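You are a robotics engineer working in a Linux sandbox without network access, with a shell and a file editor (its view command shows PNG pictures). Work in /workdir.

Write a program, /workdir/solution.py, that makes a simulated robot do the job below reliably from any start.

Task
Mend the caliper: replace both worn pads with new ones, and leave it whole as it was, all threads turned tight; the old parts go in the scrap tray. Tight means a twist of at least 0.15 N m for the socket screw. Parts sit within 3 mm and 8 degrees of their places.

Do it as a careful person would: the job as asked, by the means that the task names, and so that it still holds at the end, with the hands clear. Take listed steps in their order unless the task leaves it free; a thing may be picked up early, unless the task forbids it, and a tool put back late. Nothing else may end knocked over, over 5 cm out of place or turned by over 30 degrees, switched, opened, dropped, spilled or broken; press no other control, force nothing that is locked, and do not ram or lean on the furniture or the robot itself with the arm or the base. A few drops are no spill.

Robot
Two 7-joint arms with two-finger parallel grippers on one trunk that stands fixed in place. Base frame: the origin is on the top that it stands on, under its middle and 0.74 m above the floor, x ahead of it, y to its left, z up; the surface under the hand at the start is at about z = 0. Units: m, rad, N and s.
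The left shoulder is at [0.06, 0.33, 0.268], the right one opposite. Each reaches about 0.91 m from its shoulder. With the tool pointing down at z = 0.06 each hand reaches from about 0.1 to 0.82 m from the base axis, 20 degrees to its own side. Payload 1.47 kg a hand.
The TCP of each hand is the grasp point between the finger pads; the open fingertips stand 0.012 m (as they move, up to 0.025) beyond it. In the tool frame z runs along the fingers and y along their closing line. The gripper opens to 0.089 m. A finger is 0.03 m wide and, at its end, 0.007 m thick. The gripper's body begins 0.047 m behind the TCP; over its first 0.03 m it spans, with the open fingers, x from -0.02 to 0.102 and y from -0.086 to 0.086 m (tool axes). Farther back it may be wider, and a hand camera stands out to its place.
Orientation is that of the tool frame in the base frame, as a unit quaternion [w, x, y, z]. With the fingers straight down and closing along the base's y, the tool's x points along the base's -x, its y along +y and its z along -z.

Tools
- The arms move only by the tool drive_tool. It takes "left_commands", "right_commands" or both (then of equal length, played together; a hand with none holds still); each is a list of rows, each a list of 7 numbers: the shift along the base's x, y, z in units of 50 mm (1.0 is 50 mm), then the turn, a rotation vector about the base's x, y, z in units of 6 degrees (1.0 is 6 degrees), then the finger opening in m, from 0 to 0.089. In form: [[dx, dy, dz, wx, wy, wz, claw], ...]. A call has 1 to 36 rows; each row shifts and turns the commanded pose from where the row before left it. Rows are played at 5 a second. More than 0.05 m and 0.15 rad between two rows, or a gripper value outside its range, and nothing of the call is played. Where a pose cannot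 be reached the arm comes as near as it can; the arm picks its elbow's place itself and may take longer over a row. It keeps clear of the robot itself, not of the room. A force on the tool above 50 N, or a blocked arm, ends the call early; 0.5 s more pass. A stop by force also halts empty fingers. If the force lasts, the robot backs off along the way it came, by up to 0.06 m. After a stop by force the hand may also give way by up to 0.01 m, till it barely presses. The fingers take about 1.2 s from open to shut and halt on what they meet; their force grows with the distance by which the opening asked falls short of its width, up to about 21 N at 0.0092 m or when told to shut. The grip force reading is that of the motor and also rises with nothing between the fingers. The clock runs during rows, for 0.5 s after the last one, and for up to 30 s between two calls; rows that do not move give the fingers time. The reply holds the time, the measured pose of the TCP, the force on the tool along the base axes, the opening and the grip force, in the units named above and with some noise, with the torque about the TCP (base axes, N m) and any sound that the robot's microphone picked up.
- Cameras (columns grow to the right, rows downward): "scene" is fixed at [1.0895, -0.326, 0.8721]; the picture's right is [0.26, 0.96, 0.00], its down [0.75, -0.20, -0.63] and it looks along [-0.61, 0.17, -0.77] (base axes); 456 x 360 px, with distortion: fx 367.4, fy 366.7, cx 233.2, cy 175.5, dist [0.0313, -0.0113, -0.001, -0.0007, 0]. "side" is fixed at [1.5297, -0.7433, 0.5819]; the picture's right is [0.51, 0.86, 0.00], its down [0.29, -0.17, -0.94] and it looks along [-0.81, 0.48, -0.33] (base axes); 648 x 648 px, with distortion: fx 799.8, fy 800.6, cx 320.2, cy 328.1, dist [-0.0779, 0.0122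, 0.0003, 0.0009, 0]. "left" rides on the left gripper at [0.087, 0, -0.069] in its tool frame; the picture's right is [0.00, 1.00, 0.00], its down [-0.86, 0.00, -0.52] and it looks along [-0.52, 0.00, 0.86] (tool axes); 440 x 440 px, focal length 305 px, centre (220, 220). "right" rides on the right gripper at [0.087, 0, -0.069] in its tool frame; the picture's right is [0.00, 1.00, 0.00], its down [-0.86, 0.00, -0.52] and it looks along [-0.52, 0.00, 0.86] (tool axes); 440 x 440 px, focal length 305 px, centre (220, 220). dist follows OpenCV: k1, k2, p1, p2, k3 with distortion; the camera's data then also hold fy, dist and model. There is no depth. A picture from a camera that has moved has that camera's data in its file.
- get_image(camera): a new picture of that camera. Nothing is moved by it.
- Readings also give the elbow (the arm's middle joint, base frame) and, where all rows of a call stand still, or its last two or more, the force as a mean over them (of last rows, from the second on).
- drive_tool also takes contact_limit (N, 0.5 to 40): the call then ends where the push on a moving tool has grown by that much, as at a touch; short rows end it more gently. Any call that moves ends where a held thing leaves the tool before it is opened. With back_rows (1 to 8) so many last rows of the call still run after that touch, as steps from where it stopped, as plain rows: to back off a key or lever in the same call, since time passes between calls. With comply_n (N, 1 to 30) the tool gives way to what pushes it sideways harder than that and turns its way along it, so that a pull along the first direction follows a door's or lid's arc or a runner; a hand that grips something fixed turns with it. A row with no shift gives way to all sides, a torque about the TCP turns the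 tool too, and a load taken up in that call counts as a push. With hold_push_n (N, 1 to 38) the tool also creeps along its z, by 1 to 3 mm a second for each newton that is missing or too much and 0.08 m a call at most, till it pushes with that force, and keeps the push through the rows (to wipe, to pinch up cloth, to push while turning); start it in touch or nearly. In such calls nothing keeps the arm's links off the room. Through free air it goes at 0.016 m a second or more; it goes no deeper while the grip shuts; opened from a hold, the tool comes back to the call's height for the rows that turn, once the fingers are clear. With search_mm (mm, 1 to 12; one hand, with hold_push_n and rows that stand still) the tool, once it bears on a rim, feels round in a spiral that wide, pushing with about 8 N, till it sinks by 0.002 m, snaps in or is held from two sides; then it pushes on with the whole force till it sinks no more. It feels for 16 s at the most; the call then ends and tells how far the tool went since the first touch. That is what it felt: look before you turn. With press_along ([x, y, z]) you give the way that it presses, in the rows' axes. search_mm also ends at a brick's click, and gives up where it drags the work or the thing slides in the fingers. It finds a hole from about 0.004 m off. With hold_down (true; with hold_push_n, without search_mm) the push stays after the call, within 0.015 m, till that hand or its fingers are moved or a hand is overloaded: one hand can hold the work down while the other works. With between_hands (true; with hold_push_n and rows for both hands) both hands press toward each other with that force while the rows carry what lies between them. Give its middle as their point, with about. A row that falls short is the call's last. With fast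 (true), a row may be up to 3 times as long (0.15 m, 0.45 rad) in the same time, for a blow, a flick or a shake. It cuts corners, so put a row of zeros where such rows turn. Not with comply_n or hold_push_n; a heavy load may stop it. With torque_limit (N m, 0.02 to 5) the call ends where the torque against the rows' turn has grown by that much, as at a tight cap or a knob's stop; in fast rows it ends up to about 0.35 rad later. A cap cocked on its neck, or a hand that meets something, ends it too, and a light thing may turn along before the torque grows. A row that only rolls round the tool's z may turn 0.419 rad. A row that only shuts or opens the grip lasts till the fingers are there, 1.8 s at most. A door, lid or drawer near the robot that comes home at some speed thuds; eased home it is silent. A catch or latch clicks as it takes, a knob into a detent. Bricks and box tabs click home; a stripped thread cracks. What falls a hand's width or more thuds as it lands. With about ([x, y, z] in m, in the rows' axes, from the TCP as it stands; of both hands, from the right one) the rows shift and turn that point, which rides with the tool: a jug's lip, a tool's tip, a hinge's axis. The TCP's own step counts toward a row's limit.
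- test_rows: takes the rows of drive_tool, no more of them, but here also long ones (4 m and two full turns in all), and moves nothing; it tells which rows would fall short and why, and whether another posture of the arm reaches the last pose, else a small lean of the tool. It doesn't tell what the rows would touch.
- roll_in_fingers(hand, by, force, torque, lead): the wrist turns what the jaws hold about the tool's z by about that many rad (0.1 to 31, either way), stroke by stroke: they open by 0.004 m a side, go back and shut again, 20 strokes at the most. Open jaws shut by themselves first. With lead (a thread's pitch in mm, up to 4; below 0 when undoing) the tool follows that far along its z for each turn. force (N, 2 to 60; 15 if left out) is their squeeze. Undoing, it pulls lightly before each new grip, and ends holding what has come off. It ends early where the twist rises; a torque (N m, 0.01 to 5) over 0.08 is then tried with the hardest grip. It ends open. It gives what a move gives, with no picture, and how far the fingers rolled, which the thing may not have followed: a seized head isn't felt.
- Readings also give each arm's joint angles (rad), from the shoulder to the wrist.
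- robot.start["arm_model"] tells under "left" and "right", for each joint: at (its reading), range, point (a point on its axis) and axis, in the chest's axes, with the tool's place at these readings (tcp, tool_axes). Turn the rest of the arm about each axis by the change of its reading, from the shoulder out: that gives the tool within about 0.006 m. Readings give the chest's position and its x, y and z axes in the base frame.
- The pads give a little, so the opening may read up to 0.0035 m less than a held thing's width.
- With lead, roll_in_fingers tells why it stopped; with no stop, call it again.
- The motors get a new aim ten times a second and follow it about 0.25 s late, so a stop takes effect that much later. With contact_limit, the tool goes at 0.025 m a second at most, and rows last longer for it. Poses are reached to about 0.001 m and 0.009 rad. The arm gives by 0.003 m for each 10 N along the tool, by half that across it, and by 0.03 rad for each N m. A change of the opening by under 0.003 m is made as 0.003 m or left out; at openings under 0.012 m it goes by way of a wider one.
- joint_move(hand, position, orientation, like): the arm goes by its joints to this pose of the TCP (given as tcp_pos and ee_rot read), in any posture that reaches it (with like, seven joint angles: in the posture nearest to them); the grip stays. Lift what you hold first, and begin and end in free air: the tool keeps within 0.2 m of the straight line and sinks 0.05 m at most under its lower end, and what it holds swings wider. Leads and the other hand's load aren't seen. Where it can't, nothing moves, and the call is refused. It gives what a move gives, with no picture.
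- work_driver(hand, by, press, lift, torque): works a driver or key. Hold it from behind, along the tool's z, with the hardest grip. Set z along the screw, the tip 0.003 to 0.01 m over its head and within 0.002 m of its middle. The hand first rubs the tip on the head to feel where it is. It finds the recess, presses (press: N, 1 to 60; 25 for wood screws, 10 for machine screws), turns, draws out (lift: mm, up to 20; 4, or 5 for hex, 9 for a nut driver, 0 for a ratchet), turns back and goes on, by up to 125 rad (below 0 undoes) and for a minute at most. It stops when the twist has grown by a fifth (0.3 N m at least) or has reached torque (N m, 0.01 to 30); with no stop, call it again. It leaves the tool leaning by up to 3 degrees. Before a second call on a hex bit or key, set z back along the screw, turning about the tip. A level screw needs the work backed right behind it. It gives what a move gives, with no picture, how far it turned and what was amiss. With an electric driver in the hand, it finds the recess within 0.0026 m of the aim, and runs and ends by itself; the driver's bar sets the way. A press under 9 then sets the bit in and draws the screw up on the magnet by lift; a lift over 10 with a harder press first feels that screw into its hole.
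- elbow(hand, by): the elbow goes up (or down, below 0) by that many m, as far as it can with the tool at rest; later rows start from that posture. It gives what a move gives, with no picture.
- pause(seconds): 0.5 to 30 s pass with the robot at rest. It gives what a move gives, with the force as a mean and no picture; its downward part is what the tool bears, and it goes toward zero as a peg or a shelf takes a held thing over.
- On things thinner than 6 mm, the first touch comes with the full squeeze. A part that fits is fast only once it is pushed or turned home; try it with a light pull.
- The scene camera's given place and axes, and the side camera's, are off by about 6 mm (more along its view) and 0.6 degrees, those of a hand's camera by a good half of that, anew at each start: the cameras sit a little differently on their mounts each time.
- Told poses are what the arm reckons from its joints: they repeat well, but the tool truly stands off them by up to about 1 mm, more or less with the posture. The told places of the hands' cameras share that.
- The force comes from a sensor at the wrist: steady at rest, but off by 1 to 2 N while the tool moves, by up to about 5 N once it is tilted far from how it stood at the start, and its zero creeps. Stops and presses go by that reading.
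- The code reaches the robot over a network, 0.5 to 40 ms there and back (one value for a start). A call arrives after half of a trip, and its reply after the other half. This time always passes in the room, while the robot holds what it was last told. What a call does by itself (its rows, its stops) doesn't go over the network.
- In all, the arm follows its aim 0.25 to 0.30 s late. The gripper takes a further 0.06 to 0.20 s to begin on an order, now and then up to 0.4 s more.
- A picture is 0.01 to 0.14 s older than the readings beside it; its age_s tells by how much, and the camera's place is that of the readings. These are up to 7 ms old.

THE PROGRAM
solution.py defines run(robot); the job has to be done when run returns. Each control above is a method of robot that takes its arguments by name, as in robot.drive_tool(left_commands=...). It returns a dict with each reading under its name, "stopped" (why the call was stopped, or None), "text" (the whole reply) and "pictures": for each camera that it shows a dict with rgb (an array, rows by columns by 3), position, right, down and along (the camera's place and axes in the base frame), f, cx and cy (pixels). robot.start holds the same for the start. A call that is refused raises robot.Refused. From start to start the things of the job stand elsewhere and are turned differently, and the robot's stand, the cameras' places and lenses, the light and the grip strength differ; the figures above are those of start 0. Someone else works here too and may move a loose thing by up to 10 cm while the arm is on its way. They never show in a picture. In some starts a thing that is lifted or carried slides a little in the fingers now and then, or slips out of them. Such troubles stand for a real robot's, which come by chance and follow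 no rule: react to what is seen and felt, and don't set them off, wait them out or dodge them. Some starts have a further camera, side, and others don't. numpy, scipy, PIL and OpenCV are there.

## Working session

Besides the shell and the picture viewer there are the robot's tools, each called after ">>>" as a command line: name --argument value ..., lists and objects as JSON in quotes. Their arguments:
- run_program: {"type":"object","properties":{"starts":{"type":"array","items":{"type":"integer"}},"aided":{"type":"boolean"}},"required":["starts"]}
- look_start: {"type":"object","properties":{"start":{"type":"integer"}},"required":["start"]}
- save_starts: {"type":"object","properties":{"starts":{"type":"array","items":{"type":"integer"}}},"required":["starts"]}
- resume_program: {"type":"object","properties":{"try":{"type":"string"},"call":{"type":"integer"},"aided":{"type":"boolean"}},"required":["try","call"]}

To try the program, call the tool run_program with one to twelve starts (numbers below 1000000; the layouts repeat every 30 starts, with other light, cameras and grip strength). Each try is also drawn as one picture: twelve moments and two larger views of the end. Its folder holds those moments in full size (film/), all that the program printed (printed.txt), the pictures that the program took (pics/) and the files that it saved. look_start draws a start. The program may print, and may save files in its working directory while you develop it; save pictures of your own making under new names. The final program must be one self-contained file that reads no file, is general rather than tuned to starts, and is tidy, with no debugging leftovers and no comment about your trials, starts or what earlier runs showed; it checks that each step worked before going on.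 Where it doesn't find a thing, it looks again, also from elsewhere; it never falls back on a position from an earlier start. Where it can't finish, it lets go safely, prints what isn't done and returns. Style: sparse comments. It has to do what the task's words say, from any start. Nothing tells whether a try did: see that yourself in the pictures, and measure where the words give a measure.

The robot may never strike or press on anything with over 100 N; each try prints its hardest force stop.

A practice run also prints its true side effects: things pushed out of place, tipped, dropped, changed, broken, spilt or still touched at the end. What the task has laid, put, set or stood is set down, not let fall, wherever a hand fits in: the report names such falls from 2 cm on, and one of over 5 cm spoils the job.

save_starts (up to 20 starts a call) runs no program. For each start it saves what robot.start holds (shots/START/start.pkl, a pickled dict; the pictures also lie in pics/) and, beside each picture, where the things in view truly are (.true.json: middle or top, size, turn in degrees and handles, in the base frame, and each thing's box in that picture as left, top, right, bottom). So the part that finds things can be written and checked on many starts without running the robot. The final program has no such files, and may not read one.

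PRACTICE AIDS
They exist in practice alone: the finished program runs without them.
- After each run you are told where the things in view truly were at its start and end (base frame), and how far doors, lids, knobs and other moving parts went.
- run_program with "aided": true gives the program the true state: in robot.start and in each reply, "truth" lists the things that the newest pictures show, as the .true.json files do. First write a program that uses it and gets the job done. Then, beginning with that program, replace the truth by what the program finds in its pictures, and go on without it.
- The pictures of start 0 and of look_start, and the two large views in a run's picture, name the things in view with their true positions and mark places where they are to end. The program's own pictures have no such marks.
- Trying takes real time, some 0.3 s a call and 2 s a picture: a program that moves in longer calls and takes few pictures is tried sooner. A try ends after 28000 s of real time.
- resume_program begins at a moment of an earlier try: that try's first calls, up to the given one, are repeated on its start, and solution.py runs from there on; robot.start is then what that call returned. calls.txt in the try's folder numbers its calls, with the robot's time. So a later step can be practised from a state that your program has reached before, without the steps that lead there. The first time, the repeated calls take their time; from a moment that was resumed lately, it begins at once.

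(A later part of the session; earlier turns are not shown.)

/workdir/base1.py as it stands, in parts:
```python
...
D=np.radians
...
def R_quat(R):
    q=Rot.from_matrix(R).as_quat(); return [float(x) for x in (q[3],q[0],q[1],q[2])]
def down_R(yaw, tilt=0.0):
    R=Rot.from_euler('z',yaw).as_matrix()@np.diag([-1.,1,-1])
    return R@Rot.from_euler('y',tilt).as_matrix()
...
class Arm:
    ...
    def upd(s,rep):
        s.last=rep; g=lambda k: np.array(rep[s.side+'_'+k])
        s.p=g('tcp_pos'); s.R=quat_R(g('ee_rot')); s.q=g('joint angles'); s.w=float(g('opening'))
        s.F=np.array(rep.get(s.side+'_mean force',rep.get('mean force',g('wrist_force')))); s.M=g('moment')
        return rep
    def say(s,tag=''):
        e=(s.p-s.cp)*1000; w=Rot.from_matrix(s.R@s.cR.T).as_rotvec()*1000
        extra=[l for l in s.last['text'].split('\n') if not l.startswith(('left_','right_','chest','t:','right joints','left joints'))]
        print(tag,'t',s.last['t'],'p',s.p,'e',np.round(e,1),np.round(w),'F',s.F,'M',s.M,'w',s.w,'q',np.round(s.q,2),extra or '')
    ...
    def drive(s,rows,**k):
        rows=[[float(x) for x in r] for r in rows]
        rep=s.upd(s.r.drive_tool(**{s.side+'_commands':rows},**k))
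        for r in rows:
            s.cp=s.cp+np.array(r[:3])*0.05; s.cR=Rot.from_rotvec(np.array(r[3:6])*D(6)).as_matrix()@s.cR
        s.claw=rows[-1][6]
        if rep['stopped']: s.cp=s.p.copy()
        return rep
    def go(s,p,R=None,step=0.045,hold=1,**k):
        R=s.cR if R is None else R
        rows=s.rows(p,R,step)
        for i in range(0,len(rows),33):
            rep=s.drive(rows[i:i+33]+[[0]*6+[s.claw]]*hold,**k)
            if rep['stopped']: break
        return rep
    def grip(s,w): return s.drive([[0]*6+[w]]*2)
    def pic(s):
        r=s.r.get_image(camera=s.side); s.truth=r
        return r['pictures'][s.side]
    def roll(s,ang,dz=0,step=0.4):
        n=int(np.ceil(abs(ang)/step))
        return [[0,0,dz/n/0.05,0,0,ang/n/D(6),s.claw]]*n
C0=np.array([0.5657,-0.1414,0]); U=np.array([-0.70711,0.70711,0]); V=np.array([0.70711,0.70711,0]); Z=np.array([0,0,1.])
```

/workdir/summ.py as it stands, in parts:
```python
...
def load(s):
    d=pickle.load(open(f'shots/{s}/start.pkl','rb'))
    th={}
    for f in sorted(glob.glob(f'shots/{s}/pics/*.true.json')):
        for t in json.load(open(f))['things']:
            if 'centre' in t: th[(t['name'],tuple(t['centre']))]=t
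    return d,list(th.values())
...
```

```bash
cd /workdir; ls runs; cut -c1-260 runs/007_start0/printed.txt; tail -1 runs/*_start3/printed.txt
```

```text
003_start0
004_start0
005_start0
006_start0
007_start0
007_start3
jm t 3.6 p [ 0.5503 -0.1499  0.2501] e [0.3 0.1 0.1] [ 1.  4. -1.] F [-0.6  0.  -0.2] M [-0.01 -0.09  0.  ] w 0.0887 q [ 0.42  0.16 -0.07  1.78  0.01  1.2  -0.  ] 
['stopped', 'text', 't', 'left_tcp_pos', 'left_ee_rot', 'left_wrist_force', 'left_moment', 'left_opening', 'left_finger_force', 'left_joint angles', 'left_elbow', 'right_tcp_pos', 'right_ee_rot', 'right_wrist_force', 'right_moment', 'right_opening', 'right_fin
 t 5.1 p [ 0.6065 -0.1004  0.1795] e [-0.2 -0.  -0.5] [ 1.  4. -1.] F [0.1 0.1 0.1] M [-0.03  0.01  0.01] w 0.0201 q [ 0.44  0.46 -0.05  1.57  0.03  1.12  0.03] 
 t 6.8 p [ 0.6064 -0.1002  0.18  ] e [-0.3  0.2  0. ] [ 3. -0. -2.] F [0.  0.4 0.1] M [-0.06  0.    0.01] w 0.0201 q [ 0.7   0.48 -0.38  1.58  0.2   1.12  2.2 ] 
 t 8.3 p [ 0.6066 -0.101   0.1494] e [-0.1 -0.6  0.3] [ 3. -0.  1.] F [0.4 0.2 1.1] M [-0.04  0.02  0.01] w 0.0201 q [ 0.7   0.51 -0.37  1.62  0.21  1.05  2.19] 
grip t 9.7 p [ 0.6064 -0.1009  0.1493] e [-0.3 -0.5  0.2] [2. 1. 1.] F [-0.43  0.26  0.74] M [-0.05  0.    0.  ] w 0.0133 q [ 0.7   0.51 -0.37  1.62  0.21  1.05  2.19] 
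  r t 10.4 p [ 0.6065 -0.101   0.1492] e [-0.2 -0.6  0.1] [ 0.  3. -2.] F [-1.7 -1.3  0.5] M [-0.01  0.03 -0.04] w 0.0133 q [ 0.68  0.51 -0.34  1.62  0.19  1.05  2.02] 
    T socket screw [0.607, -0.1, 0.114] 135.0 0 [0.1, 0.128]
    T socket screw [0.525, -0.182, 0.114] 135.0 0 [0.1, 0.128]
  r t 11.2 p [ 0.6065 -0.1005  0.1492] e [-0.2 -0.1  0.1] [-0.  3. -0.] F [0.  0.6 0.2] M [-0.05  0.01  0.02] w 0.0128 q [ 0.65  0.5  -0.31  1.61  0.17  1.05  1.86] 
    T socket screw [0.607, -0.1, 0.114] 135.0 0 [0.1, 0.128]
    T socket screw [0.525, -0.182, 0.114] 135.0 0 [0.1, 0.128]
  r t 11.9 p [ 0.6065 -0.1004  0.1492] e [-0.2 -0.   0.1] [-2.  1.  2.] F [ 0.4  0.4 -0.3] M [-0.02  0.    0.07] w 0.0121 q [ 0.63  0.5  -0.28  1.62  0.15  1.05  1.7 ] 
    T socket screw [0.607, -0.1, 0.114] 135.0 0 [0.1, 0.128]
    T socket screw [0.525, -0.182, 0.114] 135.0 0 [0.1, 0.128]
  r t 12.6 p [ 0.6065 -0.1006  0.1492] e [-0.2 -0.2  0.1] [-2.  1. -5.] F [0.8 0.1 0.1] M [-0.03  0.06 -0.15] w 0.0116 q [ 0.6   0.5  -0.25  1.62  0.14  1.05  1.54] 
    T socket screw [0.607, -0.1, 0.115] 136.0 0 [0.101, 0.129]
    T socket screw [0.525, -0.182, 0.114] 135.0 0 [0.1, 0.128]
turn t 15.2 p [ 0.6062 -0.1002  0.1499] e [-0.5  0.2 -0.1] [1. 2. 4.] F [-2.5  0.1 -0.1] M [0.   0.03 0.01] w 0.0116 q [ 0.07  0.52  0.4   1.62 -0.22  1.06 -2.08] 
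    T socket screw [0.607, -0.1, 0.115] -61.0 0 [0.101, 0.129]
    T socket screw [0.525, -0.182, 0.114] 135.0 0 [0.1, 0.128]
back t 18.9 p [ 0.6066 -0.1005  0.1504] e [-0.1 -0.1  0.4] [-1.  2. -4.] F [ 0.1  0.3 -0.1] M [-0.04  0.03  0.01] w 0.0201 q [ 0.68  0.51 -0.35  1.61  0.2   1.06  2.2 ] 
grip t 20.2 p [ 0.6065 -0.1005  0.1502] e [-0.2 -0.1  0.2] [-1.  4. -4.] F [-0.46  0.25  0.34] M [-0.03  0.04  0.01] w 0.0128 q [ 0.68  0.51 -0.35  1.61  0.2   1.06  2.2 ] 
turn t 23.9 p [ 0.6063 -0.0999  0.1509] e [-0.4  0.5 -0. ] [ 3. -3. -0.] F [ 0.6  0.4 -0.7] M [-0.04  0.06  0.02] w 0.0128 q [ 0.06  0.51  0.42  1.62 -0.23  1.06 -2.08] 
    T socket screw [0.607, -0.1, 0.116] -162.0 0 [0.102, 0.13]
    T socket screw [0.525, -0.182, 0.114] 135.0 0 [0.1, 0.128]
back t 27.9 p [ 0.6066 -0.1004  0.1522] e [-0.1 -0.   1.3] [ 1. -2. -2.] F [0.  0.5 0.1] M [-0.07  0.    0.  ] w 0.0201 q [ 0.67  0.5  -0.34  1.62  0.18  1.05  2.2 ] 
grip t 30.2 p [ 0.6065 -0.1004  0.1522] e [-0.2 -0.   1.3] [ 1. -2. -2.] F [-0.38  0.49  0.19] M [-0.05  0.01 -0.01] w 0.0133 q [ 0.67  0.5  -0.34  1.62  0.18  1.05  2.2 ] 
turn t 33.1 p [ 0.6064 -0.1002  0.153 ] e [-0.3  0.2  1.2] [0. 0. 6.] F [-2.7 -0.1  0.6] M [-0.08  0.03 -0.01] w 0.0133 q [ 0.05  0.52  0.43  1.61 -0.24  1.07 -2.08] 
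    T socket screw [0.607, -0.1, 0.117] 99.0 0 [0.103, 0.131]
    T socket screw [0.525, -0.182, 0.114] 135.0 0 [0.1, 0.128]
back t 36.9 p [ 0.6066 -0.1007  0.1525] e [-0.1 -0.3  0.7] [2. 1. 1.] F [0.3 0.3 0. ] M [-0.04  0.04  0.01] w 0.0201 q [ 0.67  0.5  -0.33  1.61  0.18  1.06  2.2 ] 
grip t 38.2 p [ 0.6066 -0.1004  0.1524] e [-0.1 -0.   0.6] [2. 1. 1.] F [0.02 0.33 0.05] M [-0.03  0.07  0.  ] w 0.0116 q [ 0.66  0.5  -0.33  1.61  0.18  1.06  2.2 ] 
turn t 41.1 p [ 0.6063 -0.1001  0.1535] e [-0.4  0.3  0.8] [ 2. -1.  4.] F [-2.7 -0.1 -0.2] M [ 0.   -0.01 -0.01] w 0.0116 q [ 0.04  0.52  0.44  1.61 -0.24  1.07 -2.07] 
    T socket screw [0.607, -0.1, 0.118] 0.0 0 [0.104, 0.132]
    T socket screw [0.525, -0.182, 0.114] 135.0 0 [0.1, 0.128]
pull t 42.3 p [ 0.6063 -0.1     0.1535] e [-0.4  0.4 -0.7] [ 1.  2. -0.] F [-2.59  0.6  -2.27] M [-0.02 -0.01  0.01] w 0.0116 q [ 0.05  0.52  0.44  1.61 -0.24  1.07 -2.07] 
back t 46.9 p [ 0.6064 -0.1006  0.1539] e [-0.3 -0.2  1.2] [ 3. -0. -4.] F [0.2 0.2 0.5] M [-0.02  0.03  0.  ] w 0.0201 q [ 0.67  0.5  -0.34  1.61  0.19  1.06  2.2 ] 
grip t 48.3 p [ 0.6063 -0.1006  0.1538] e [-0.4 -0.2  1.1] [ 2.  1. -4.] F [-0.43  0.14  0.3 ] M [-0.01  0.04  0.  ] w 0.0128 q [ 0.67  0.5  -0.34  1.61  0.19  1.06  2.2 ] 
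turn t 51.2 p [ 0.6064 -0.1001  0.1549] e [-0.3  0.3  1.3] [-2.  1.  6.] F [-2.6  0.4  0.8] M [-0.08  0.05 -0.01] w 0.0128 q [ 0.05  0.51  0.43  1.61 -0.24  1.07 -2.08] 
    T socket screw [0.607, -0.1, 0.119] -101.0 0 [0.105, 0.133]
    T socket screw [0.525, -0.182, 0.114] 135.0 0 [0.1, 0.128]
pull t 52.4 p [ 0.6064 -0.1002  0.1549] e [-0.3  0.2 -0.2] [-2.  1.  2.] F [-2.21  1.31 -2.38] M [-0.06  0.01  0.02] w 0.0128 q [ 0.06  0.52  0.42  1.61 -0.23  1.07 -2.08] 
back t 57.2 p [ 0.6066 -0.1006  0.1549] e [-0.1 -0.2  1.3] [-1.  2. -4.] F [0.1 0.2 0.2] M [-0.02  0.02  0.01] w 0.0201 q [ 0.64  0.5  -0.3   1.61  0.16  1.06  2.22] 
grip t 58.6 p [ 0.6066 -0.1004  0.155 ] e [-0.1 -0.   1.4] [-1.  2. -4.] F [-0.09  0.23  0.22] M [-0.02  0.01 -0.01] w 0.0133 q [ 0.64  0.5  -0.3   1.61  0.16  1.06  2.22] 
turn t 61.5 p [ 0.6065 -0.1     0.156 ] e [-0.2  0.4  1.5] [-2.  1.  2.] F [-2.1 -0.5  0.4] M [0.05 0.01 0.  ] w 0.0133 q [ 0.03  0.52  0.46  1.6  -0.25  1.08 -2.06] 
    T socket screw [0.607, -0.1, 0.12] 159.0 0 [0.106, 0.134]
    T socket screw [0.525, -0.182, 0.114] 135.0 0 [0.1, 0.128]
pull t 62.6 p [ 0.6064 -0.1001  0.156 ] e [-0.3  0.3 -0. ] [-2.  1.  2.] F [ 0.92  0.35 -3.97] M [ 0.07 -0.04  0.02] w 0.0133 q [ 0.03  0.52  0.46  1.61 -0.25  1.08 -2.06] 
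back t 67.3 p [ 0.607  -0.1005  0.1564] e [ 0.3 -0.1  1.9] [4. 1. 1.] F [0.  0.  0.1] M [0. 0. 0.] w 0.0201 q [ 0.65  0.5  -0.32  1.61  0.18  1.06  2.21] 
grip t 68.8 p [ 0.6066 -0.1003  0.1564] e [-0.1  0.1  1.9] [3. 2. 1.] F [-1.16  0.35  0.6 ] M [-0.02  0.05  0.  ] w 0.0116 q [ 0.65  0.49 -0.32  1.61  0.18  1.06  2.21] 
turn t 71.8 p [ 0.6065 -0.1002  0.1572] e [-0.2  0.2  1.8] [-1. -2.  6.] F [ 0.2  0.2 -0.2] M [ 0.  -0.1  0. ] w 0.0116 q [ 0.04  0.51  0.44  1.61 -0.24  1.08 -2.08] 
    T socket screw [0.607, -0.1, 0.12] 60.0 0 [0.106, 0.134]
    T socket screw [0.525, -0.182, 0.114] 135.0 0 [0.1, 0.128]
pull t 72.9 p [ 0.6065 -0.1002  0.1572] e [-0.2  0.2  0.3] [-1. -2.  4.] F [ 1.21  0.78 -3.69] M [ 0.   -0.13  0.02] w 0.0116 q [ 0.04  0.51  0.44  1.61 -0.24  1.08 -2.07] 
back t 77.6 p [ 0.6073 -0.1003  0.1575] e [0.6 0.1 2.1] [ 0.  3. -2.] F [0.  0.1 0.5] M [-0.02  0.    0.  ] w 0.0201 q [ 0.63  0.49 -0.28  1.6   0.15  1.07  2.22] 
grip t 78.9 p [ 0.6074 -0.1     0.1588] e [0.7 0.4 3.4] [ 2.  1. -2.] F [-0.54  0.42  2.03] M [-0.02  0.    0.  ] w 0.0 q [ 0.63  0.49 -0.28  1.6   0.15  1.07  2.22] 
turn t 79.8 p [ 0.6071 -0.1004  0.1589] e [0. 0. 0.] [ 3.000e+00 -1.000e+00  2.614e+03] F [-0.6  0.4  3.4] M [-0.06  0.    0.  ] w 0.0 q [ 0.51  0.48 -0.14  1.61  0.08  1.06  1.4 ] ['stopped in row 3 (right hand): the held thing left the tool; the commanded po
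    T socket screw [0.607, -0.1, 0.121] 99.0 0 [0.107, 0.135]
    T socket screw [0.525, -0.182, 0.114] 135.0 0 [0.1, 0.128]
pull t 81.0 p [ 0.607  -0.1007  0.1605] e [-0.1 -0.3  0.1] [ 3.000e+00 -1.000e+00  2.614e+03] F [-0.01  0.25  0.36] M [0.   0.02 0.01] w 0.0 q [ 0.51  0.48 -0.14  1.6   0.08  1.07  1.4 ] 
back t 84.8 p [ 0.6069 -0.1006  0.1587] e [-0.2 -0.2 -0.2] [-1.000e+00 -3.000e+00 -1.172e+03] F [0.3 0.3 0. ] M [-0.05  0.04  0.  ] w 0.0201 q [ 1.2   0.79 -1.11  1.57  0.73  1.25  3.06] ['right hand out of reach, approached as far as the arm can: row 8 (row 8
grip t 86.3 p [ 0.607  -0.1004  0.159 ] e [-0.1  0.   0.1] [-1.000e+00 -3.000e+00 -1.172e+03] F [0.01 0.41 0.33] M [-0.07  0.02  0.01] w 0.0 q [ 1.2   0.78 -1.11  1.57  0.73  1.25  3.06] 
turn t 89.2 p [ 0.6075 -0.1013  0.1598] e [ 0.4 -0.9 -0. ] [    0.     0. -1166.] F [ 0.   0.4 -0.2] M [-0.06 -0.01  0.01] w 0.0 q [ 0.66  0.49 -0.33  1.6   0.18  1.08 -1.17] 
    T socket screw [0.607, -0.1, 0.121] 109.0 0 [0.107, 0.135]
    T socket screw [0.525, -0.182, 0.114] 135.0 0 [0.1, 0.128]
pull t 90.4 p [ 0.6073 -0.1009  0.1621] e [ 0.2 -0.5  0.8] [    0.     0. -1172.] F [0.06 0.49 0.09] M [-0.11  0.02  0.  ] w 0.0 q [ 0.67  0.49 -0.33  1.6   0.18  1.08 -1.16] 
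back t 95.2 p [ 0.6072 -0.1004  0.1603] e [0.1 0.  0.5] [    2.    -3. -1172.] F [0.1 0.1 0.3] M [-0.03  0.02  0.01] w 0.0201 q [ 1.19  0.78 -1.1   1.57  0.72  1.24  3.07] 
time 150.6094934940338
time 120.32538533210754
```

```bash
cd /workdir; grep -v '0.525, -0.182' runs/007_start3/printed.txt | cut -c1-150 | sed -n '6,36p'; python3 -c "
import pickle
for s in range(30):
    d=pickle.load(open(f'shots/{s}/start.pkl','rb')); print(s,d['pictures']['right']['f'],d['pictures']['right']['rgb'].shape,d['pictures']['scene']['f'],d['pictures']['scene']['rgb'].shape,[k for k in d['pictures']['right'] if k not in ('position','right','down','along','f','cx','cy','age_s','rgb')],end=' | ')
"
```

```text
grip t 9.5 p [ 0.606  -0.1005  0.1493] e [-0.7 -0.1  0.2] [ 3. -0.  1.] F [-0.69 -0.03  0.27] M [0.   0.01 0.  ] w 0.0132 q [ 0.71  0.51 -0.38  1.62  
  r t 10.3 p [ 0.6064 -0.1001  0.1493] e [-0.3  0.3  0.2] [2. 4. 2.] F [-3.3  0.7  0.7] M [ 0.01  0.04 -0.03] w 0.0132 q [ 0.68  0.51 -0.35  1.61  0.2
    T socket screw [0.607, -0.1, 0.114] 135.0 0 [0.1, 0.128]
  r t 11.0 p [ 0.6065 -0.0995  0.1493] e [-0.2  0.9  0.2] [4. 1. 1.] F [-1.8  1.5  0.5] M [0.06 0.04 0.04] w 0.0128 q [ 0.65  0.5  -0.32  1.62  0.18  
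    T socket screw [0.607, -0.1, 0.114] 135.0 0 [0.1, 0.128]
  r t 11.7 p [ 0.6064 -0.1003  0.1493] e [-0.3  0.1  0.2] [ 2. -1. -0.] F [-0.4  0.7 -0.2] M [0.02 0.03 0.07] w 0.012 q [ 0.63  0.5  -0.29  1.62  0.16
    T socket screw [0.607, -0.1, 0.114] 135.0 0 [0.1, 0.129]
  r t 12.5 p [ 0.6068 -0.1008  0.1493] e [ 0.1 -0.4  0.2] [ 2. -1. -1.] F [0.7 0.1 0. ] M [ 0.    0.01 -0.14] w 0.0116 q [ 0.61  0.49 -0.26  1.62  0.1
    T socket screw [0.607, -0.1, 0.115] 137.0 0 [0.101, 0.129]
turn t 15.0 p [ 0.6054 -0.0992  0.1502] e [-1.3  1.2  0.2] [ 2.  1. 10.] F [-3.1  1.   0.4] M [ 0.03  0.09 -0.01] w 0.0116 q [ 0.07  0.51  0.4   1.62 
    T socket screw [0.607, -0.1, 0.115] 0.0 0 [0.101, 0.129]
back t 18.8 p [ 0.6063 -0.1006  0.1501] e [-0.4 -0.2  0.1] [ 1. -2. -6.] F [0.1 0.  0.3] M [0.   0.01 0.  ] w 0.0196 q [ 0.69  0.51 -0.36  1.62  0.2  
grip t 20.1 p [ 0.606  -0.1004  0.1501] e [-0.7 -0.   0.1] [ 1. -2. -4.] F [-0.63  0.03  0.2 ] M [0.03 0.01 0.  ] w 0.0128 q [ 0.69  0.51 -0.36  1.62 
turn t 23.0 p [ 0.606  -0.0997  0.1511] e [-0.7  0.7  0.2] [ 3. -3.  6.] F [-1.7  2.4  0.6] M [ 0.03  0.05 -0.01] w 0.0116 q [ 0.06  0.51  0.42  1.62 
    T socket screw [0.607, -0.1, 0.116] -120.0 0 [0.102, 0.13]
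back t 27.0 p [ 0.6068 -0.1008  0.1507] e [ 0.1 -0.4 -0.2] [ 2.  1. -2.] F [-0.2  0.   0.1] M [ 0.   -0.02  0.  ] w 0.0196 q [ 0.68  0.51 -0.35  1.61 
grip t 28.3 p [ 0.6063 -0.1005  0.1517] e [-0.4 -0.1  0.8] [ 0.  3. -1.] F [-1.59  0.07  0.2 ] M [-0.01  0.04  0.02] w 0.0128 q [ 0.68  0.51 -0.35  1.
turn t 31.2 p [ 0.6063 -0.0997  0.1526] e [-0.4  0.7  0.8] [5. 3. 4.] F [-1.8  2.3 -0.3] M [ 0.06  0.02 -0.01] w 0.0116 q [ 0.06  0.52  0.42  1.61 -0.
    T socket screw [0.607, -0.1, 0.117] 120.0 0 [0.103, 0.131]
back t 35.0 p [ 0.6071 -0.1005  0.1529] e [ 0.4 -0.1  1.1] [ 1. -2. -4.] F [0.3 0.2 0.1] M [-0.02  0.03  0.  ] w 0.0196 q [ 0.67  0.5  -0.34  1.61  0.
grip t 36.5 p [ 0.6062 -0.1004  0.1523] e [-0.5 -0.   0.5] [ 3.  2. -2.] F [-1.42  0.16  0.22] M [0.   0.03 0.01] w 0.0128 q [ 0.67  0.5  -0.34  1.61 
turn t 39.7 p [ 0.6065 -0.0997  0.1536] e [-0.2  0.7  0.9] [5. 3. 8.] F [-1.4  2.4  0. ] M [ 0.02  0.08 -0.01] w 0.0116 q [ 0.05  0.52  0.43  1.61 -0.
    T socket screw [0.607, -0.1, 0.118] 0.0 0 [0.104, 0.132]
pull t 40.8 p [ 0.6065 -0.0997  0.1536] e [-0.2  0.7 -0.6] [5. 3. 8.] F [-0.18  3.06 -2.84] M [ 0.07  0.01 -0.01] w 0.0116 q [ 0.05  0.52  0.43  1.61 
back t 45.5 p [ 0.6072 -0.1007  0.1534] e [ 0.5 -0.3  0.7] [2. 1. 1.] F [-0.2 -0.1 -0.2] M [ 0.02 -0.04  0.01] w 0.0196 q [ 0.67  0.5  -0.34  1.61  0.
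grip t 46.9 p [ 0.608  -0.1009  0.1558] e [0. 0. 0.] [ 2. -3. -1.] F [-1.06  0.21  1.22] M [ 0.01 -0.04  0.  ] w 0.0 q [ 0.67  0.5  -0.34  1.61  0.19 
turn t 47.8 p [ 0.6079 -0.1011  0.1559] e [0. 0. 0.] [ 3.000e+00 -1.000e+00  2.515e+03] F [-0.2 -0.1  0.1] M [ 0.02 -0.03  0.  ] w 0.0 q [ 0.56  0.49 
    T socket screw [0.607, -0.1, 0.118] 12.0 0 [0.104, 0.132]
pull t 49.0 p [ 0.6076 -0.1011  0.1576] e [-0.3  0.   0.2] [ 2.000e+00 -3.000e+00  2.512e+03] F [ 0.    0.04 -0.1 ] M [-0.04  0.01 -0.01] w 0.0 q [ 0.
back t 52.4 p [ 0.6078 -0.1005  0.1561] e [-0.1  0.6  0.2] [ 1.000e+00 -2.000e+00 -1.106e+03] F [0.2 0.4 0. ] M [-0.08  0.03  0.01] w 0.02 q [ 1.11  0
grip t 53.8 p [ 0.6078 -0.1017  0.156 ] e [-0.1 -0.6  0.1] [ 1.000e+00 -2.000e+00 -1.106e+03] F [0.04 0.11 0.35] M [-0.03  0.02  0.01] w 0.0 q [ 1.11 
0 304.6 (440, 440, 3) 367.4 (360, 456, 3) [] | 1 304.6 (440, 440, 3) 414.8 (360, 456, 3) [] | 2 304.6 (440, 440, 3) 396.6 (360, 456, 3) [] | 3 304.6 (440, 440, 3) 490.3 (360, 456, 3) [] | 4 304.6 (440, 440, 3) 455.2 (360, 456, 3) [] | 5 304.6 (440, 440, 3) 488.2 (360, 456, 3) [] | 6 304.6 (440, 440, 3) 409.8 (360, 456, 3) [] | 7 304.6 (440, 440, 3) 400.3 (360, 456, 3) [] | 8 304.6 (440, 440, 3) 367.4 (360, 456, 3) [] | 9 304.6 (440, 440, 3) 460.6 (360, 456, 3) [] | 10 304.6 (440, 440, 3) 490.3 (360, 456, 3) [] | 11 304.6 (440, 440, 3) 384.5 (360, 456, 3) [] | 12 304.6 (440, 440, 3) 452.5 (360, 456, 3) [] | 13 304.6 (440, 440, 3) 490.3 (360, 456, 3) [] | 14 304.6 (440, 440, 3) 490.3 (360, 456, 3) [] | 15 304.6 (440, 440, 3) 390.9 (360, 456, 3) [] | 16 304.6 (440, 440, 3) 490.3 (360, 456, 3) [] | 17 304.6 (440, 440, 3) 425.8 (360, 456, 3) [] | 18 304.6 (440, 440, 3) 386.6 (360, 456, 3) [] | 19 304.6 (440, 440, 3) 435.4 (360, 456, 3) [] | 20 304.6 (440, 440, 3) 490.3 (360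, 456, 3) [] | 21 304.6 (440, 440, 3) 490.3 (360, 456, 3) [] | 22 304.6 (440, 440, 3) 490.3 (360, 456, 3) [] | 23 304.6 (440, 440, 3) 384.6 (360, 456, 3) [] | 24 304.6 (440, 440, 3) 490.3 (360, 456, 3) [] | 25 304.6 (440, 440, 3) 397.0 (360, 456, 3) [] | 26 304.6 (440, 440, 3) 467.4 (360, 456, 3) [] | 27 304.6 (440, 440, 3) 412.5 (360, 456, 3) [] | 28 304.6 (440, 440, 3) 400.9 (360, 456, 3) [] | 29 304.6 (440, 440, 3) 314.0 (360, 456, 3) [] | 
```

```bash
cd /workdir; grep -n 'stopped' runs/007_start3/printed.txt | sed 's/ e \[.* q \[[^]]*\]//' | cut -c1-250; cat base1.py > solution.py; cat >> solution.py <<'E'
def run(robot):
    a=Arm(robot,'right',robot.start)
    t0=time.time()
    a.claw=0.020
    S=C0+0.058*V
    a.upd(robot.joint_move(hand='right',position=[0.58,-0.12,0.22],orientation=R_quat(down_R(D(-160))),like=[0.3,0.3,0.1,1.6,0,1.3,0]))
    a.cp=np.array([0.58,-0.12,0.22]); a.cR=down_R(D(-160))
    def pose(yaw,z):
        R=down_R(D(yaw)); return S+Z*z+R[:,0]*0.006,R
    z=0.1215+0.0253
    a.go(*pose(-70,0.18)); a.go(*pose(-70,z),step=0.01); a.grip(0); a.say('grip'); a.pic()
    def sy():
        return [(t['yaw'],t['foot_top_z'][1]) for t in a.last['truth'] if t['name']=='socket screw' and t['centre'][0]>0.57]
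    ys=list(range(-76,-200,-6))
    for y in ys+ys[::-1][1:]:
        a.go(*pose(y,z)); print(y,'meas %.1f'%np.degrees(np.arctan2(-a.R[1,0],-a.R[0,0])),'F',a.F,'Mz',a.M[2],'Ms %.3f'%(a.M[2]+np.cross(a.p-S,a.F)[2]),a.w,sy(),a.last['stopped'] or '')
    print('time',time.time()-t0)
E
```

```text
2:['stopped', 'text', 't', 'left_tcp_pos', 'left_ee_rot', 'left_wrist_force', 'left_moment', 'left_opening', 'left_finger_force', 'left_joint angles', 'left_elbow', 'right_tcp_pos', 'right_ee_rot', 'right_wrist_force', 'right_moment', 'right_opening'
39:grip t 46.9 p [ 0.608  -0.1009  0.1558] ['stopped in row 2 (right hand): the held thing left the tool; the commanded pose is now the measured one']
40:turn t 47.8 p [ 0.6079 -0.1011  0.1559] ['stopped in row 3 (right hand): the held thing left the tool; the commanded pose is now the measured one']
46:turn t 54.1 p [ 0.6077 -0.1016  0.156 ] ['stopped in row 1 (right hand): the held thing left the tool; the commanded pose is now the measured one']
52:turn t 60.0 p [ 0.6077 -0.1017  0.1557] ['stopped in row 3 (right hand): the held thing left the tool; the commanded pose is now the measured one']
```

>>> run_program --starts '[0]' --aided true

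```text
start 0: the program ran to its end; ended at 48 s after 46 calls; force stops 0; side effects: cal screw is still touched; picture: runs/008_start0/film.png
truly, at the start (base frame, m): new brake pad middle [0.762, -0.29, 0.04], turned 118.0 degrees; pad spring middle [0.583, -0.124, 0.099], turned 135.0 degrees; new brake pad middle [0.719, -0.313, 0.04], turned 118.0 degrees; pad spring middle [0.549, -0.158, 0.099], turned 135.0 degrees; retaining bar middle [0.566, -0.141, 0.119], turned 135.0 degrees; socket screw middle [0.607, -0.1, 0.114], turned 135.0 degrees; socket screw middle [0.525, -0.182, 0.114], turned 135.0 degrees; worn pad middle [0.582, -0.125, 0.072], turned 135.0 degrees; worn pad middle [0.55, -0.157, 0.072], turned -45.0 degrees; scrap tray top [0.272, 0.018, 0.004], turned 169.0 degrees; leaflet middle [0.364, -0.46, 0.133], turned 134.0 degrees; brake caliper middle [0.566, -0.141, 0.072], turned 135.0 degrees; hex key middle [0.599, -0.461, 0.054], turned -167.0 degrees; scrap tray middle [0.272, 0.018, 0.015], turned 169.0 degrees; key holder middle [0.591, -0.427, 0.018], turned 103.0 degrees
truly, at the end (base frame, m): new brake pad middle [0.762, -0.29, 0.04], turned 118.0 degrees; pad spring middle [0.583, -0.124, 0.099], turned 135.0 degrees; new brake pad middle [0.719, -0.313, 0.04], turned 118.0 degrees; pad spring middle [0.549, -0.158, 0.099], turned 135.0 degrees; retaining bar middle [0.566, -0.141, 0.119], turned 135.0 degrees; socket screw middle [0.607, -0.1, 0.115], turned -168.0 degrees; socket screw middle [0.525, -0.182, 0.114], turned 135.0 degrees; worn pad middle [0.582, -0.125, 0.072], turned 135.0 degrees; worn pad middle [0.55, -0.157, 0.072], turned -45.0 degrees; scrap tray top [0.272, 0.018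, 0.004], turned 169.0 degrees; brake caliper middle [0.566, -0.141, 0.072], turned 135.0 degrees; pad holder middle [0.742, -0.301, 0.013], turned 118.0 degrees; key holder middle [0.591, -0.427, 0.018], turned 103.0 degrees; hex key middle [0.599, -0.461, 0.054], turned -167.0 degrees; scrap tray middle [0.272, 0.018, 0.015], turned 169.0 degrees; leaflet middle [0.364, -0.46, 0.133], turned 134.0 degrees
Mz -0.03 Ms -0.012 0.0124 [(129.0, 0.128)] 
-136 meas -136.0 F [-2.6  1.   3.2] Mz -0.04 Ms -0.023 0.0121 [(129.0, 0.128)] 
-142 meas -142.1 F [-3.   2.   3.2] Mz 0.07 Ms 0.093 0.0116 [(129.0, 0.128)] 
-148 meas -147.6 F [-1.3  1.6  2.4] Mz 0.18 Ms 0.193 0.0121 [(129.0, 0.128)] 
-154 meas -153.9 F [-1.7  1.9  3. ] Mz 0.12 Ms 0.136 0.0124 [(128.0, 0.128)] 
-160 meas -160.0 F [-0.9  1.1  2.5] Mz 0.09 Ms 0.099 0.0128 [(128.0, 0.128)] 
-166 meas -166.0 F [-0.9  1.5  2.6] Mz 0.06 Ms 0.070 0.0133 [(128.0, 0.128)] 
-172 meas -172.0 F [-0.4  1.4  3. ] Mz 0.05 Ms 0.059 0.0133 [(128.0, 0.128)] 
-178 meas -177.8 F [0.2 1.9 2.8] Mz 0.02 Ms 0.032 0.0133 [(128.0, 0.128)] 
-184 meas 176.1 F [-0.1  1.5  3.3] Mz -0.01 Ms -0.000 0.0128 [(128.0, 0.128)] 
-190 meas 170.1 F [-0.6  1.2  3. ] Mz 0.0 Ms 0.007 0.0124 [(128.0, 0.128)] 
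-196 meas 163.8 F [-1.5  0.4  3.4] Mz -0.04 Ms -0.040 0.0121 [(128.0, 0.128)] 
-190 meas 169.6 F [1.5 0.8 3. ] Mz -0.08 Ms -0.073 0.0121 [(134.0, 0.128)] 
-184 meas 175.6 F [0.4 2.  3. ] Mz -0.14 Ms -0.126 0.0124 [(136.0, 0.129)] 
-178 meas -178.2 F [0.6 1.3 3.1] Mz -0.14 Ms -0.132 0.0128 [(137.0, 0.129)] 
-172 meas -172.2 F [-0.2  1.8  3.2] Mz -0.08 Ms -0.068 0.0128 [(137.0, 0.129)] 
-166 meas -166.3 F [0.5 1.8 3. ] Mz -0.08 Ms -0.070 0.0133 [(137.0, 0.129)] 
-160 meas -160.0 F [-0.3  1.3  2.9] Mz -0.06 Ms -0.052 0.0133 [(137.0, 0.129)] 
-154 meas -154.2 F [-0.5  1.2  3.2] Mz -0.01 Ms -0.002 0.0133 [(137.0, 0.129)] 
-148 meas -148.0 F [-0.5  1.4  3. ] Mz -0.01 Ms -0.001 0.0128 [(137.0, 0.129)] 
-142 meas -141.8 F [-0.7  1.1  3.4] Mz 0.03 Ms 0.038 0.0124 [(137.0, 0.129)] 
-136 meas -135.8 F [-3.   0.4  3.9] Mz 0.02 Ms 0.035 0.0116 [(137.0, 0.129)] 
-130 meas -130.2 F [-0.8  1.6  3. ] Mz -0.14 Ms -0.130 0.0116 [(137.0, 0.129)] 
-124 meas -124.3 F [-0.6  1.1  2.8] Mz -0.1 Ms -0.093 0.0116 [(143.0, 0.129)] 
-118 meas -118.2 F [-1.4  1.   3.3] Mz -0.04 Ms -0.029 0.0116 [(149.0, 0.129)] 
-112 meas -112.0 F [-1.5  1.1  3.4] Mz -0.02 Ms -0.009 0.0116 [(155.0, 0.129)] 
-106 meas -106.3 F [-1.3  0.1  3.2] Mz -0.02 Ms -0.012 0.0116 [(161.0, 0.129)] 
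-100 meas -100.0 F [-1.5  0.8  3.2] Mz -0.02 Ms -0.010 0.0116 [(167.0, 0.129)] 
-94 meas -94.1 F [-1.8  0.4  3.3] Mz -0.02 Ms -0.008 0.0116 [(174.0, 0.129)] 
-88 meas -88.1 F [-2.2  0.1  3.4] Mz -0.02 Ms -0.006 0.0116 [(180.0, 0.129)] 
-82 meas -82.1 F [-1.8  0.   3.6] Mz -0.02 Ms -0.009 0.0116 [(-174.0, 0.129)] 
-76 meas -75.8 F [-3.7  0.6  4.7] Mz -0.03 Ms -0.008 0.0116 [(-168.0, 0.129)] 
time 115.88000774383545
```

```bash
cd /workdir; cut -c1-200 runs/008_start0/printed.txt | head -24
```

```text
grip t 9.7 p [ 0.6048 -0.0952  0.1479] e [ 0.1 -0.5  1.1] [-3.  2. -6.] F [-1.48 -0.56  1.85] M [-0.05  0.12 -0.06] w 0.0121 q [ 0.07  0.52  0.42  1.61 -0.24  1.06 -1.36] 
-76 meas -75.9 F [-2.5 -1.9  2.1] Mz 0.05 Ms 0.066 0.0116 [(135.0, 0.128)] 
-82 meas -81.7 F [-3.5 -1.5  3.4] Mz 0.11 Ms 0.130 0.0116 [(131.0, 0.128)] 
-88 meas -87.7 F [-3.1 -1.4  2.9] Mz 0.12 Ms 0.138 0.0121 [(129.0, 0.128)] 
-94 meas -93.5 F [-3.4 -0.3  2.5] Mz 0.12 Ms 0.141 0.0124 [(129.0, 0.128)] 
-100 meas -100.0 F [-2.5  0.3  2.6] Mz 0.08 Ms 0.096 0.0128 [(129.0, 0.128)] 
-106 meas -105.8 F [-2.3 -0.6  2.6] Mz 0.09 Ms 0.102 0.0133 [(129.0, 0.128)] 
-112 meas -111.8 F [-3.1  0.4  2.8] Mz 0.06 Ms 0.079 0.0133 [(129.0, 0.128)] 
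-118 meas -118.0 F [-2.9  0.4  3.1] Mz 0.03 Ms 0.048 0.0133 [(129.0, 0.128)] 
-124 meas -123.9 F [-2.5  0.6  2.7] Mz 0.0 Ms 0.016 0.0128 [(129.0, 0.128)] 
-130 meas -129.9 F [-2.1  1.8  2.5] Mz -0.03 Ms -0.012 0.0124 [(129.0, 0.128)] 
-136 meas -136.0 F [-2.6  1.   3.2] Mz -0.04 Ms -0.023 0.0121 [(129.0, 0.128)] 
-142 meas -142.1 F [-3.   2.   3.2] Mz 0.07 Ms 0.093 0.0116 [(129.0, 0.128)] 
-148 meas -147.6 F [-1.3  1.6  2.4] Mz 0.18 Ms 0.193 0.0121 [(129.0, 0.128)] 
-154 meas -153.9 F [-1.7  1.9  3. ] Mz 0.12 Ms 0.136 0.0124 [(128.0, 0.128)] 
-160 meas -160.0 F [-0.9  1.1  2.5] Mz 0.09 Ms 0.099 0.0128 [(128.0, 0.128)] 
-166 meas -166.0 F [-0.9  1.5  2.6] Mz 0.06 Ms 0.070 0.0133 [(128.0, 0.128)] 
-172 meas -172.0 F [-0.4  1.4  3. ] Mz 0.05 Ms 0.059 0.0133 [(128.0, 0.128)] 
-178 meas -177.8 F [0.2 1.9 2.8] Mz 0.02 Ms 0.032 0.0133 [(128.0, 0.128)] 
-184 meas 176.1 F [-0.1  1.5  3.3] Mz -0.01 Ms -0.000 0.0128 [(128.0, 0.128)] 
-190 meas 170.1 F [-0.6  1.2  3. ] Mz 0.0 Ms 0.007 0.0124 [(128.0, 0.128)] 
-196 meas 163.8 F [-1.5  0.4  3.4] Mz -0.04 Ms -0.040 0.0121 [(128.0, 0.128)] 
-190 meas 169.6 F [1.5 0.8 3. ] Mz -0.08 Ms -0.073 0.0121 [(134.0, 0.128)] 
-184 meas 175.6 F [0.4 2.  3. ] Mz -0.14 Ms -0.126 0.0124 [(136.0, 0.129)] 
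```

```bash
cd /workdir; cat >> base1.py <<'E'
def jm(a,p,yaw,R=None,like=None):
    R=down_R(D(yaw)) if R is None else R
    like=list(a.q) if like is None else like
    a.upd(a.r.joint_move(hand=a.side,position=[float(x) for x in p],orientation=R_quat(R),like=[float(x) for x in like]))
    a.cp=np.array(p,float); a.cR=R
def T(a,name):
    return [(t['centre'],t['yaw'],t['tilt']) for t in a.last.get('truth',[]) if t['name']==name and 'centre' in t]
def look(a,Tg,yaw,dist,tilt):
    R=down_R(D(yaw),D(tilt))
    al=R@np.array([-0.52,0,0.856]); cam=np.array(Tg)-al*dist
    a.go(cam-R@np.array([0.087,0,-0.069]),R); return a.pic()
TIP=0.0253
E
cat base1.py > solution.py; cat >> solution.py <<'E'
def run(robot):
    a=Arm(robot,'right',robot.start)
    t0=time.time()
    a.claw=0.020
    jm(a,[0.58,-0.12,0.22],-160,like=[0.3,0.3,0.1,1.6,0,1.3,0])
    for sg in (1,-1):
        S=C0+sg*0.058*V
        def sy(): return [(t['yaw'],t['foot_top_z'][1],t['tilt']) for t in a.last['truth'] if t['name']=='socket screw' and (t['centre'][0]-0.566)*sg>0]
        a.go(S+Z*0.185); y=np.degrees(np.arctan2(-a.cR[1,0],-a.cR[0,0])); y=(y+330)%360-330
        a.drive(a.roll(D(-310-y)))
        rise=0
        for i in range(12):
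            z=max(0.1215+rise,0.1228)+TIP
            a.cp[:]=0.5*(a.cp+a.p); a.cp[2]=a.p[2]
            rows=a.rows(S+Z*z,a.cR,0.01)+[[0]*6+[0]]
            a.claw=0
            rows+=a.roll(D(300),0.00104)+[[0,0,0.03,0,0,0,0],[0]*7,[0]*7]
            a.drive(rows); rise+=0.00104
            print(i,'t',a.last['t'],a.p,'F',a.F,'Mz',a.M[2],a.w,sy(),a.last['stopped'] or '')
            if i>4 and a.F[2]>-1:
                a.drive([[0,0,0.04,0,0,0,0]]*2+[[0]*7]*2); print(' up',a.p,a.F,a.w,sy())
                free=a.F[2]>-1.5 and a.w>0.008
                a.pic()
                a.drive([[0,0,-0.04,0,0,0,0]]*3+[[0]*7]*2); print(' down',a.p,a.F,a.w,sy())
                if free:
                    a.grip(0.02); print(' rel',sy()); break
            a.claw=0.02
            up=0.004 if i<3 else 0
            a.drive([[0]*6+[0.02]]+[[0,0,up/0.05,0,0,0,0.02]]+a.roll(D(-300)))
        a.go(a.p+Z*0.03); a.drive(a.roll(D(-125)))
    print('time',time.time()-t0)
    a.claw=0.04
    look(a,C0+Z*0.12,-135,0.18,0)
    a.go(C0+Z*0.17,down_R(D(-135)))
    a.go(C0+Z*(0.113+0.025),step=0.01); a.grip(0); a.say('bar'); a.pic()
    for k in range(4):
        a.go(a.cp+Z*0.006,step=0.003,hold=2); a.say('lift'); print(T(a,'retaining bar'),T(a,'socket screw'))
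    a.go(a.cp+Z*0.04,step=0.01); a.say(); a.pic(); robot.get_image(camera='side')
E
```

```text
(no output)
```

>>> run_program --starts '[0]' --aided true

```text
start 0: the program ran to its end; ended at 180 s after 66 calls; force stops 0; side effects: cal bar is still touched; picture: runs/009_start0/film.png
truly, at the start (base frame, m): new brake pad middle [0.762, -0.29, 0.04], turned 118.0 degrees; pad spring middle [0.583, -0.124, 0.099], turned 135.0 degrees; new brake pad middle [0.719, -0.313, 0.04], turned 118.0 degrees; pad spring middle [0.549, -0.158, 0.099], turned 135.0 degrees; retaining bar middle [0.566, -0.141, 0.119], turned 135.0 degrees; socket screw middle [0.607, -0.1, 0.114], turned 135.0 degrees; socket screw middle [0.525, -0.182, 0.114], turned 135.0 degrees; worn pad middle [0.582, -0.125, 0.072], turned 135.0 degrees; worn pad middle [0.55, -0.157, 0.072], turned -45.0 degrees; scrap tray top [0.272, 0.018, 0.004], turned 169.0 degrees; leaflet middle [0.364, -0.46, 0.133], turned 134.0 degrees; brake caliper middle [0.566, -0.141, 0.072], turned 135.0 degrees; hex key middle [0.599, -0.461, 0.054], turned -167.0 degrees; scrap tray middle [0.272, 0.018, 0.015], turned 169.0 degrees; key holder middle [0.591, -0.427, 0.018], turned 103.0 degrees
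truly, at the end (base frame, m): new brake pad middle [0.762, -0.29, 0.04], turned 118.0 degrees; pad spring middle [0.583, -0.124, 0.099], turned 135.0 degrees; new brake pad middle [0.719, -0.313, 0.04], turned 118.0 degrees; pad spring middle [0.549, -0.158, 0.099], turned 135.0 degrees; retaining bar middle [0.566, -0.142, 0.183], turned 135.0 degrees; socket screw middle [0.607, -0.101, 0.178], turned 18.0 degrees; socket screw middle [0.526, -0.182, 0.18], turned 20.0 degrees; worn pad middle [0.582, -0.125, 0.072], turned 135.0 degrees; worn pad middle [0.55, -0.157, 0.072], turned -45.0 degrees; scrap tray top [0.272, 0.018, 0.004], turned 169.0 degrees; brake caliper middle [0.566, -0.141, 0.072], turned 135.0 degrees; pad holder middle [0.742, -0.301, 0.013], turned 118.0 degrees; key holder middle [0.591, -0.427, 0.018], turned 103.0 degrees; hex key middle [0.599, -0.461, 0.054], turned -167.0 degrees; leaflet middle [0.364, -0.46, 0.133], turned 134.0 degrees; scrap tray middle [0.272, 0.018, 0.015], turned 169.0 degrees
 [ 1.32  0.4  -2.87] Mz 0.0 0.0116 [(78.0, 0.13, 0)] 
1 t 102.8 [ 0.5239 -0.1824  0.1487] F [-1.93  1.02 -0.87] Mz 0.02 0.0116 [(19.0, 0.131, 0)] 
2 t 111.9 [ 0.5241 -0.1822  0.1489] F [ 0.97  1.22 -1.64] Mz 0.04 0.0133 [(-42.0, 0.132, 0)] 
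3 t 120.8 [ 0.5241 -0.1824  0.1522] F [-1.9   1.74 -0.32] Mz 0.0 0.0116 [(-100.0, 0.133, 0)] 
4 t 129.6 [ 0.5244 -0.1824  0.1532] F [ 1.41  0.53 -2.26] Mz 0.02 0.0116 [(-159.0, 0.134, 0)] 
5 t 138.3 [ 0.5241 -0.1822  0.154 ] F [-2.08  1.71 -0.47] Mz 0.01 0.0112 [(140.0, 0.135, 0)] 
 up [ 0.5241 -0.1823  0.1543] [ 1.15  2.97 -9.38] 0.0116 [(140.0, 0.135, 0)]
 down [ 0.5241 -0.1822  0.1543] [-6.06  0.54  1.95] 0.0116 [(140.0, 0.135, 0)]
6 t 150.9 [ 0.5244 -0.1823  0.1538] F [ 1.26  0.57 -2.55] Mz 0.03 0.0133 [(81.0, 0.136, 0)] 
7 t 159.9 [ 0.5244 -0.1822  0.1566] F [-0.35  0.13  0.2 ] Mz 0.01 0.0133 [(21.0, 0.139, 0)] 
 up [ 0.5243 -0.1821  0.1607] [-0.04  0.35 -0.03] 0.0133 [(21.0, 0.143, 0)]
 down [ 0.5243 -0.1823  0.1544] [ 0.25 -0.43 -0.41] 0.0112 [(20.0, 0.136, 0)]
 rel [(20.0, 0.136, 0)]
time 289.4937114715576
bar t 171.8 p [ 0.5654 -0.141   0.1377] e [-0.3  0.4 -0.3] [4. 2. 0.] F [-0.18  0.62  0.16] M [-0.01 -0.14  0.04] w 0.024 q [-0.18  0.39  0.6   1.89 -0.26  0.95 -0.25] 
lift t 173.3 p [ 0.5654 -0.1419  0.1428] e [-0.3 -0.5 -1.2] [4. 2. 0.] F [-0.1   0.08 -2.8 ] M [-0.01 -0.02  0.  ] w 0.024 q [-0.19  0.38  0.6   1.88 -0.25  0.96 -0.26] 
[([0.566, -0.142, 0.124], 135.0, 0)] [([0.607, -0.1, 0.122], 20.0, 0), ([0.525, -0.182, 0.122], 20.0, 0)]
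lift t 174.8 p [ 0.5661 -0.1414  0.1502] e [0.4 0.  0.2] [4. 2. 0.] F [ 0.58  0.16 -6.72] M [-0.02  0.01  0.02] w 0.024 q [-0.19  0.37  0.6   1.87 -0.24  0.98 -0.26] 
[([0.566, -0.141, 0.131], 135.0, 1)] [([0.607, -0.1, 0.126], 18.0, 1), ([0.526, -0.181, 0.128], 20.0, 1)]
lift t 176.4 p [ 0.5657 -0.1413  0.1561] e [0.  0.1 0.1] [4. 2. 0.] F [-0.24  0.27 -3.15] M [-0.06 -0.02  0.01] w 0.024 q [-0.19  0.36  0.61  1.86 -0.24  0.99 -0.26] 
[([0.566, -0.141, 0.137], 135.0, 1)] [([0.607, -0.101, 0.132], 18.0, 1), ([0.526, -0.182, 0.134], 20.0, 1)]
lift t 177.9 p [ 0.5654 -0.1414  0.162 ] e [-0.3  0.   0. ] [4. 2. 0.] F [-0.19  0.21 -3.13] M [-0.02  0.01  0.01] w 0.024 q [-0.19  0.35  0.61  1.86 -0.23  1.   -0.27] 
[([0.566, -0.141, 0.143], 135.0, 1)] [([0.607, -0.101, 0.138], 18.0, 1), ([0.525, -0.182, 0.14], 20.0, 1)]
 t 179.7 p [ 0.5661 -0.1417  0.2021] e [ 0.4 -0.3  0.1] [4. 2. 0.] F [ 0.   0.5 -2.8] M [-0.07 -0.01  0.01] w 0.024 q [-0.2   0.3   0.62  1.79 -0.19  1.1  -0.3 ]
```

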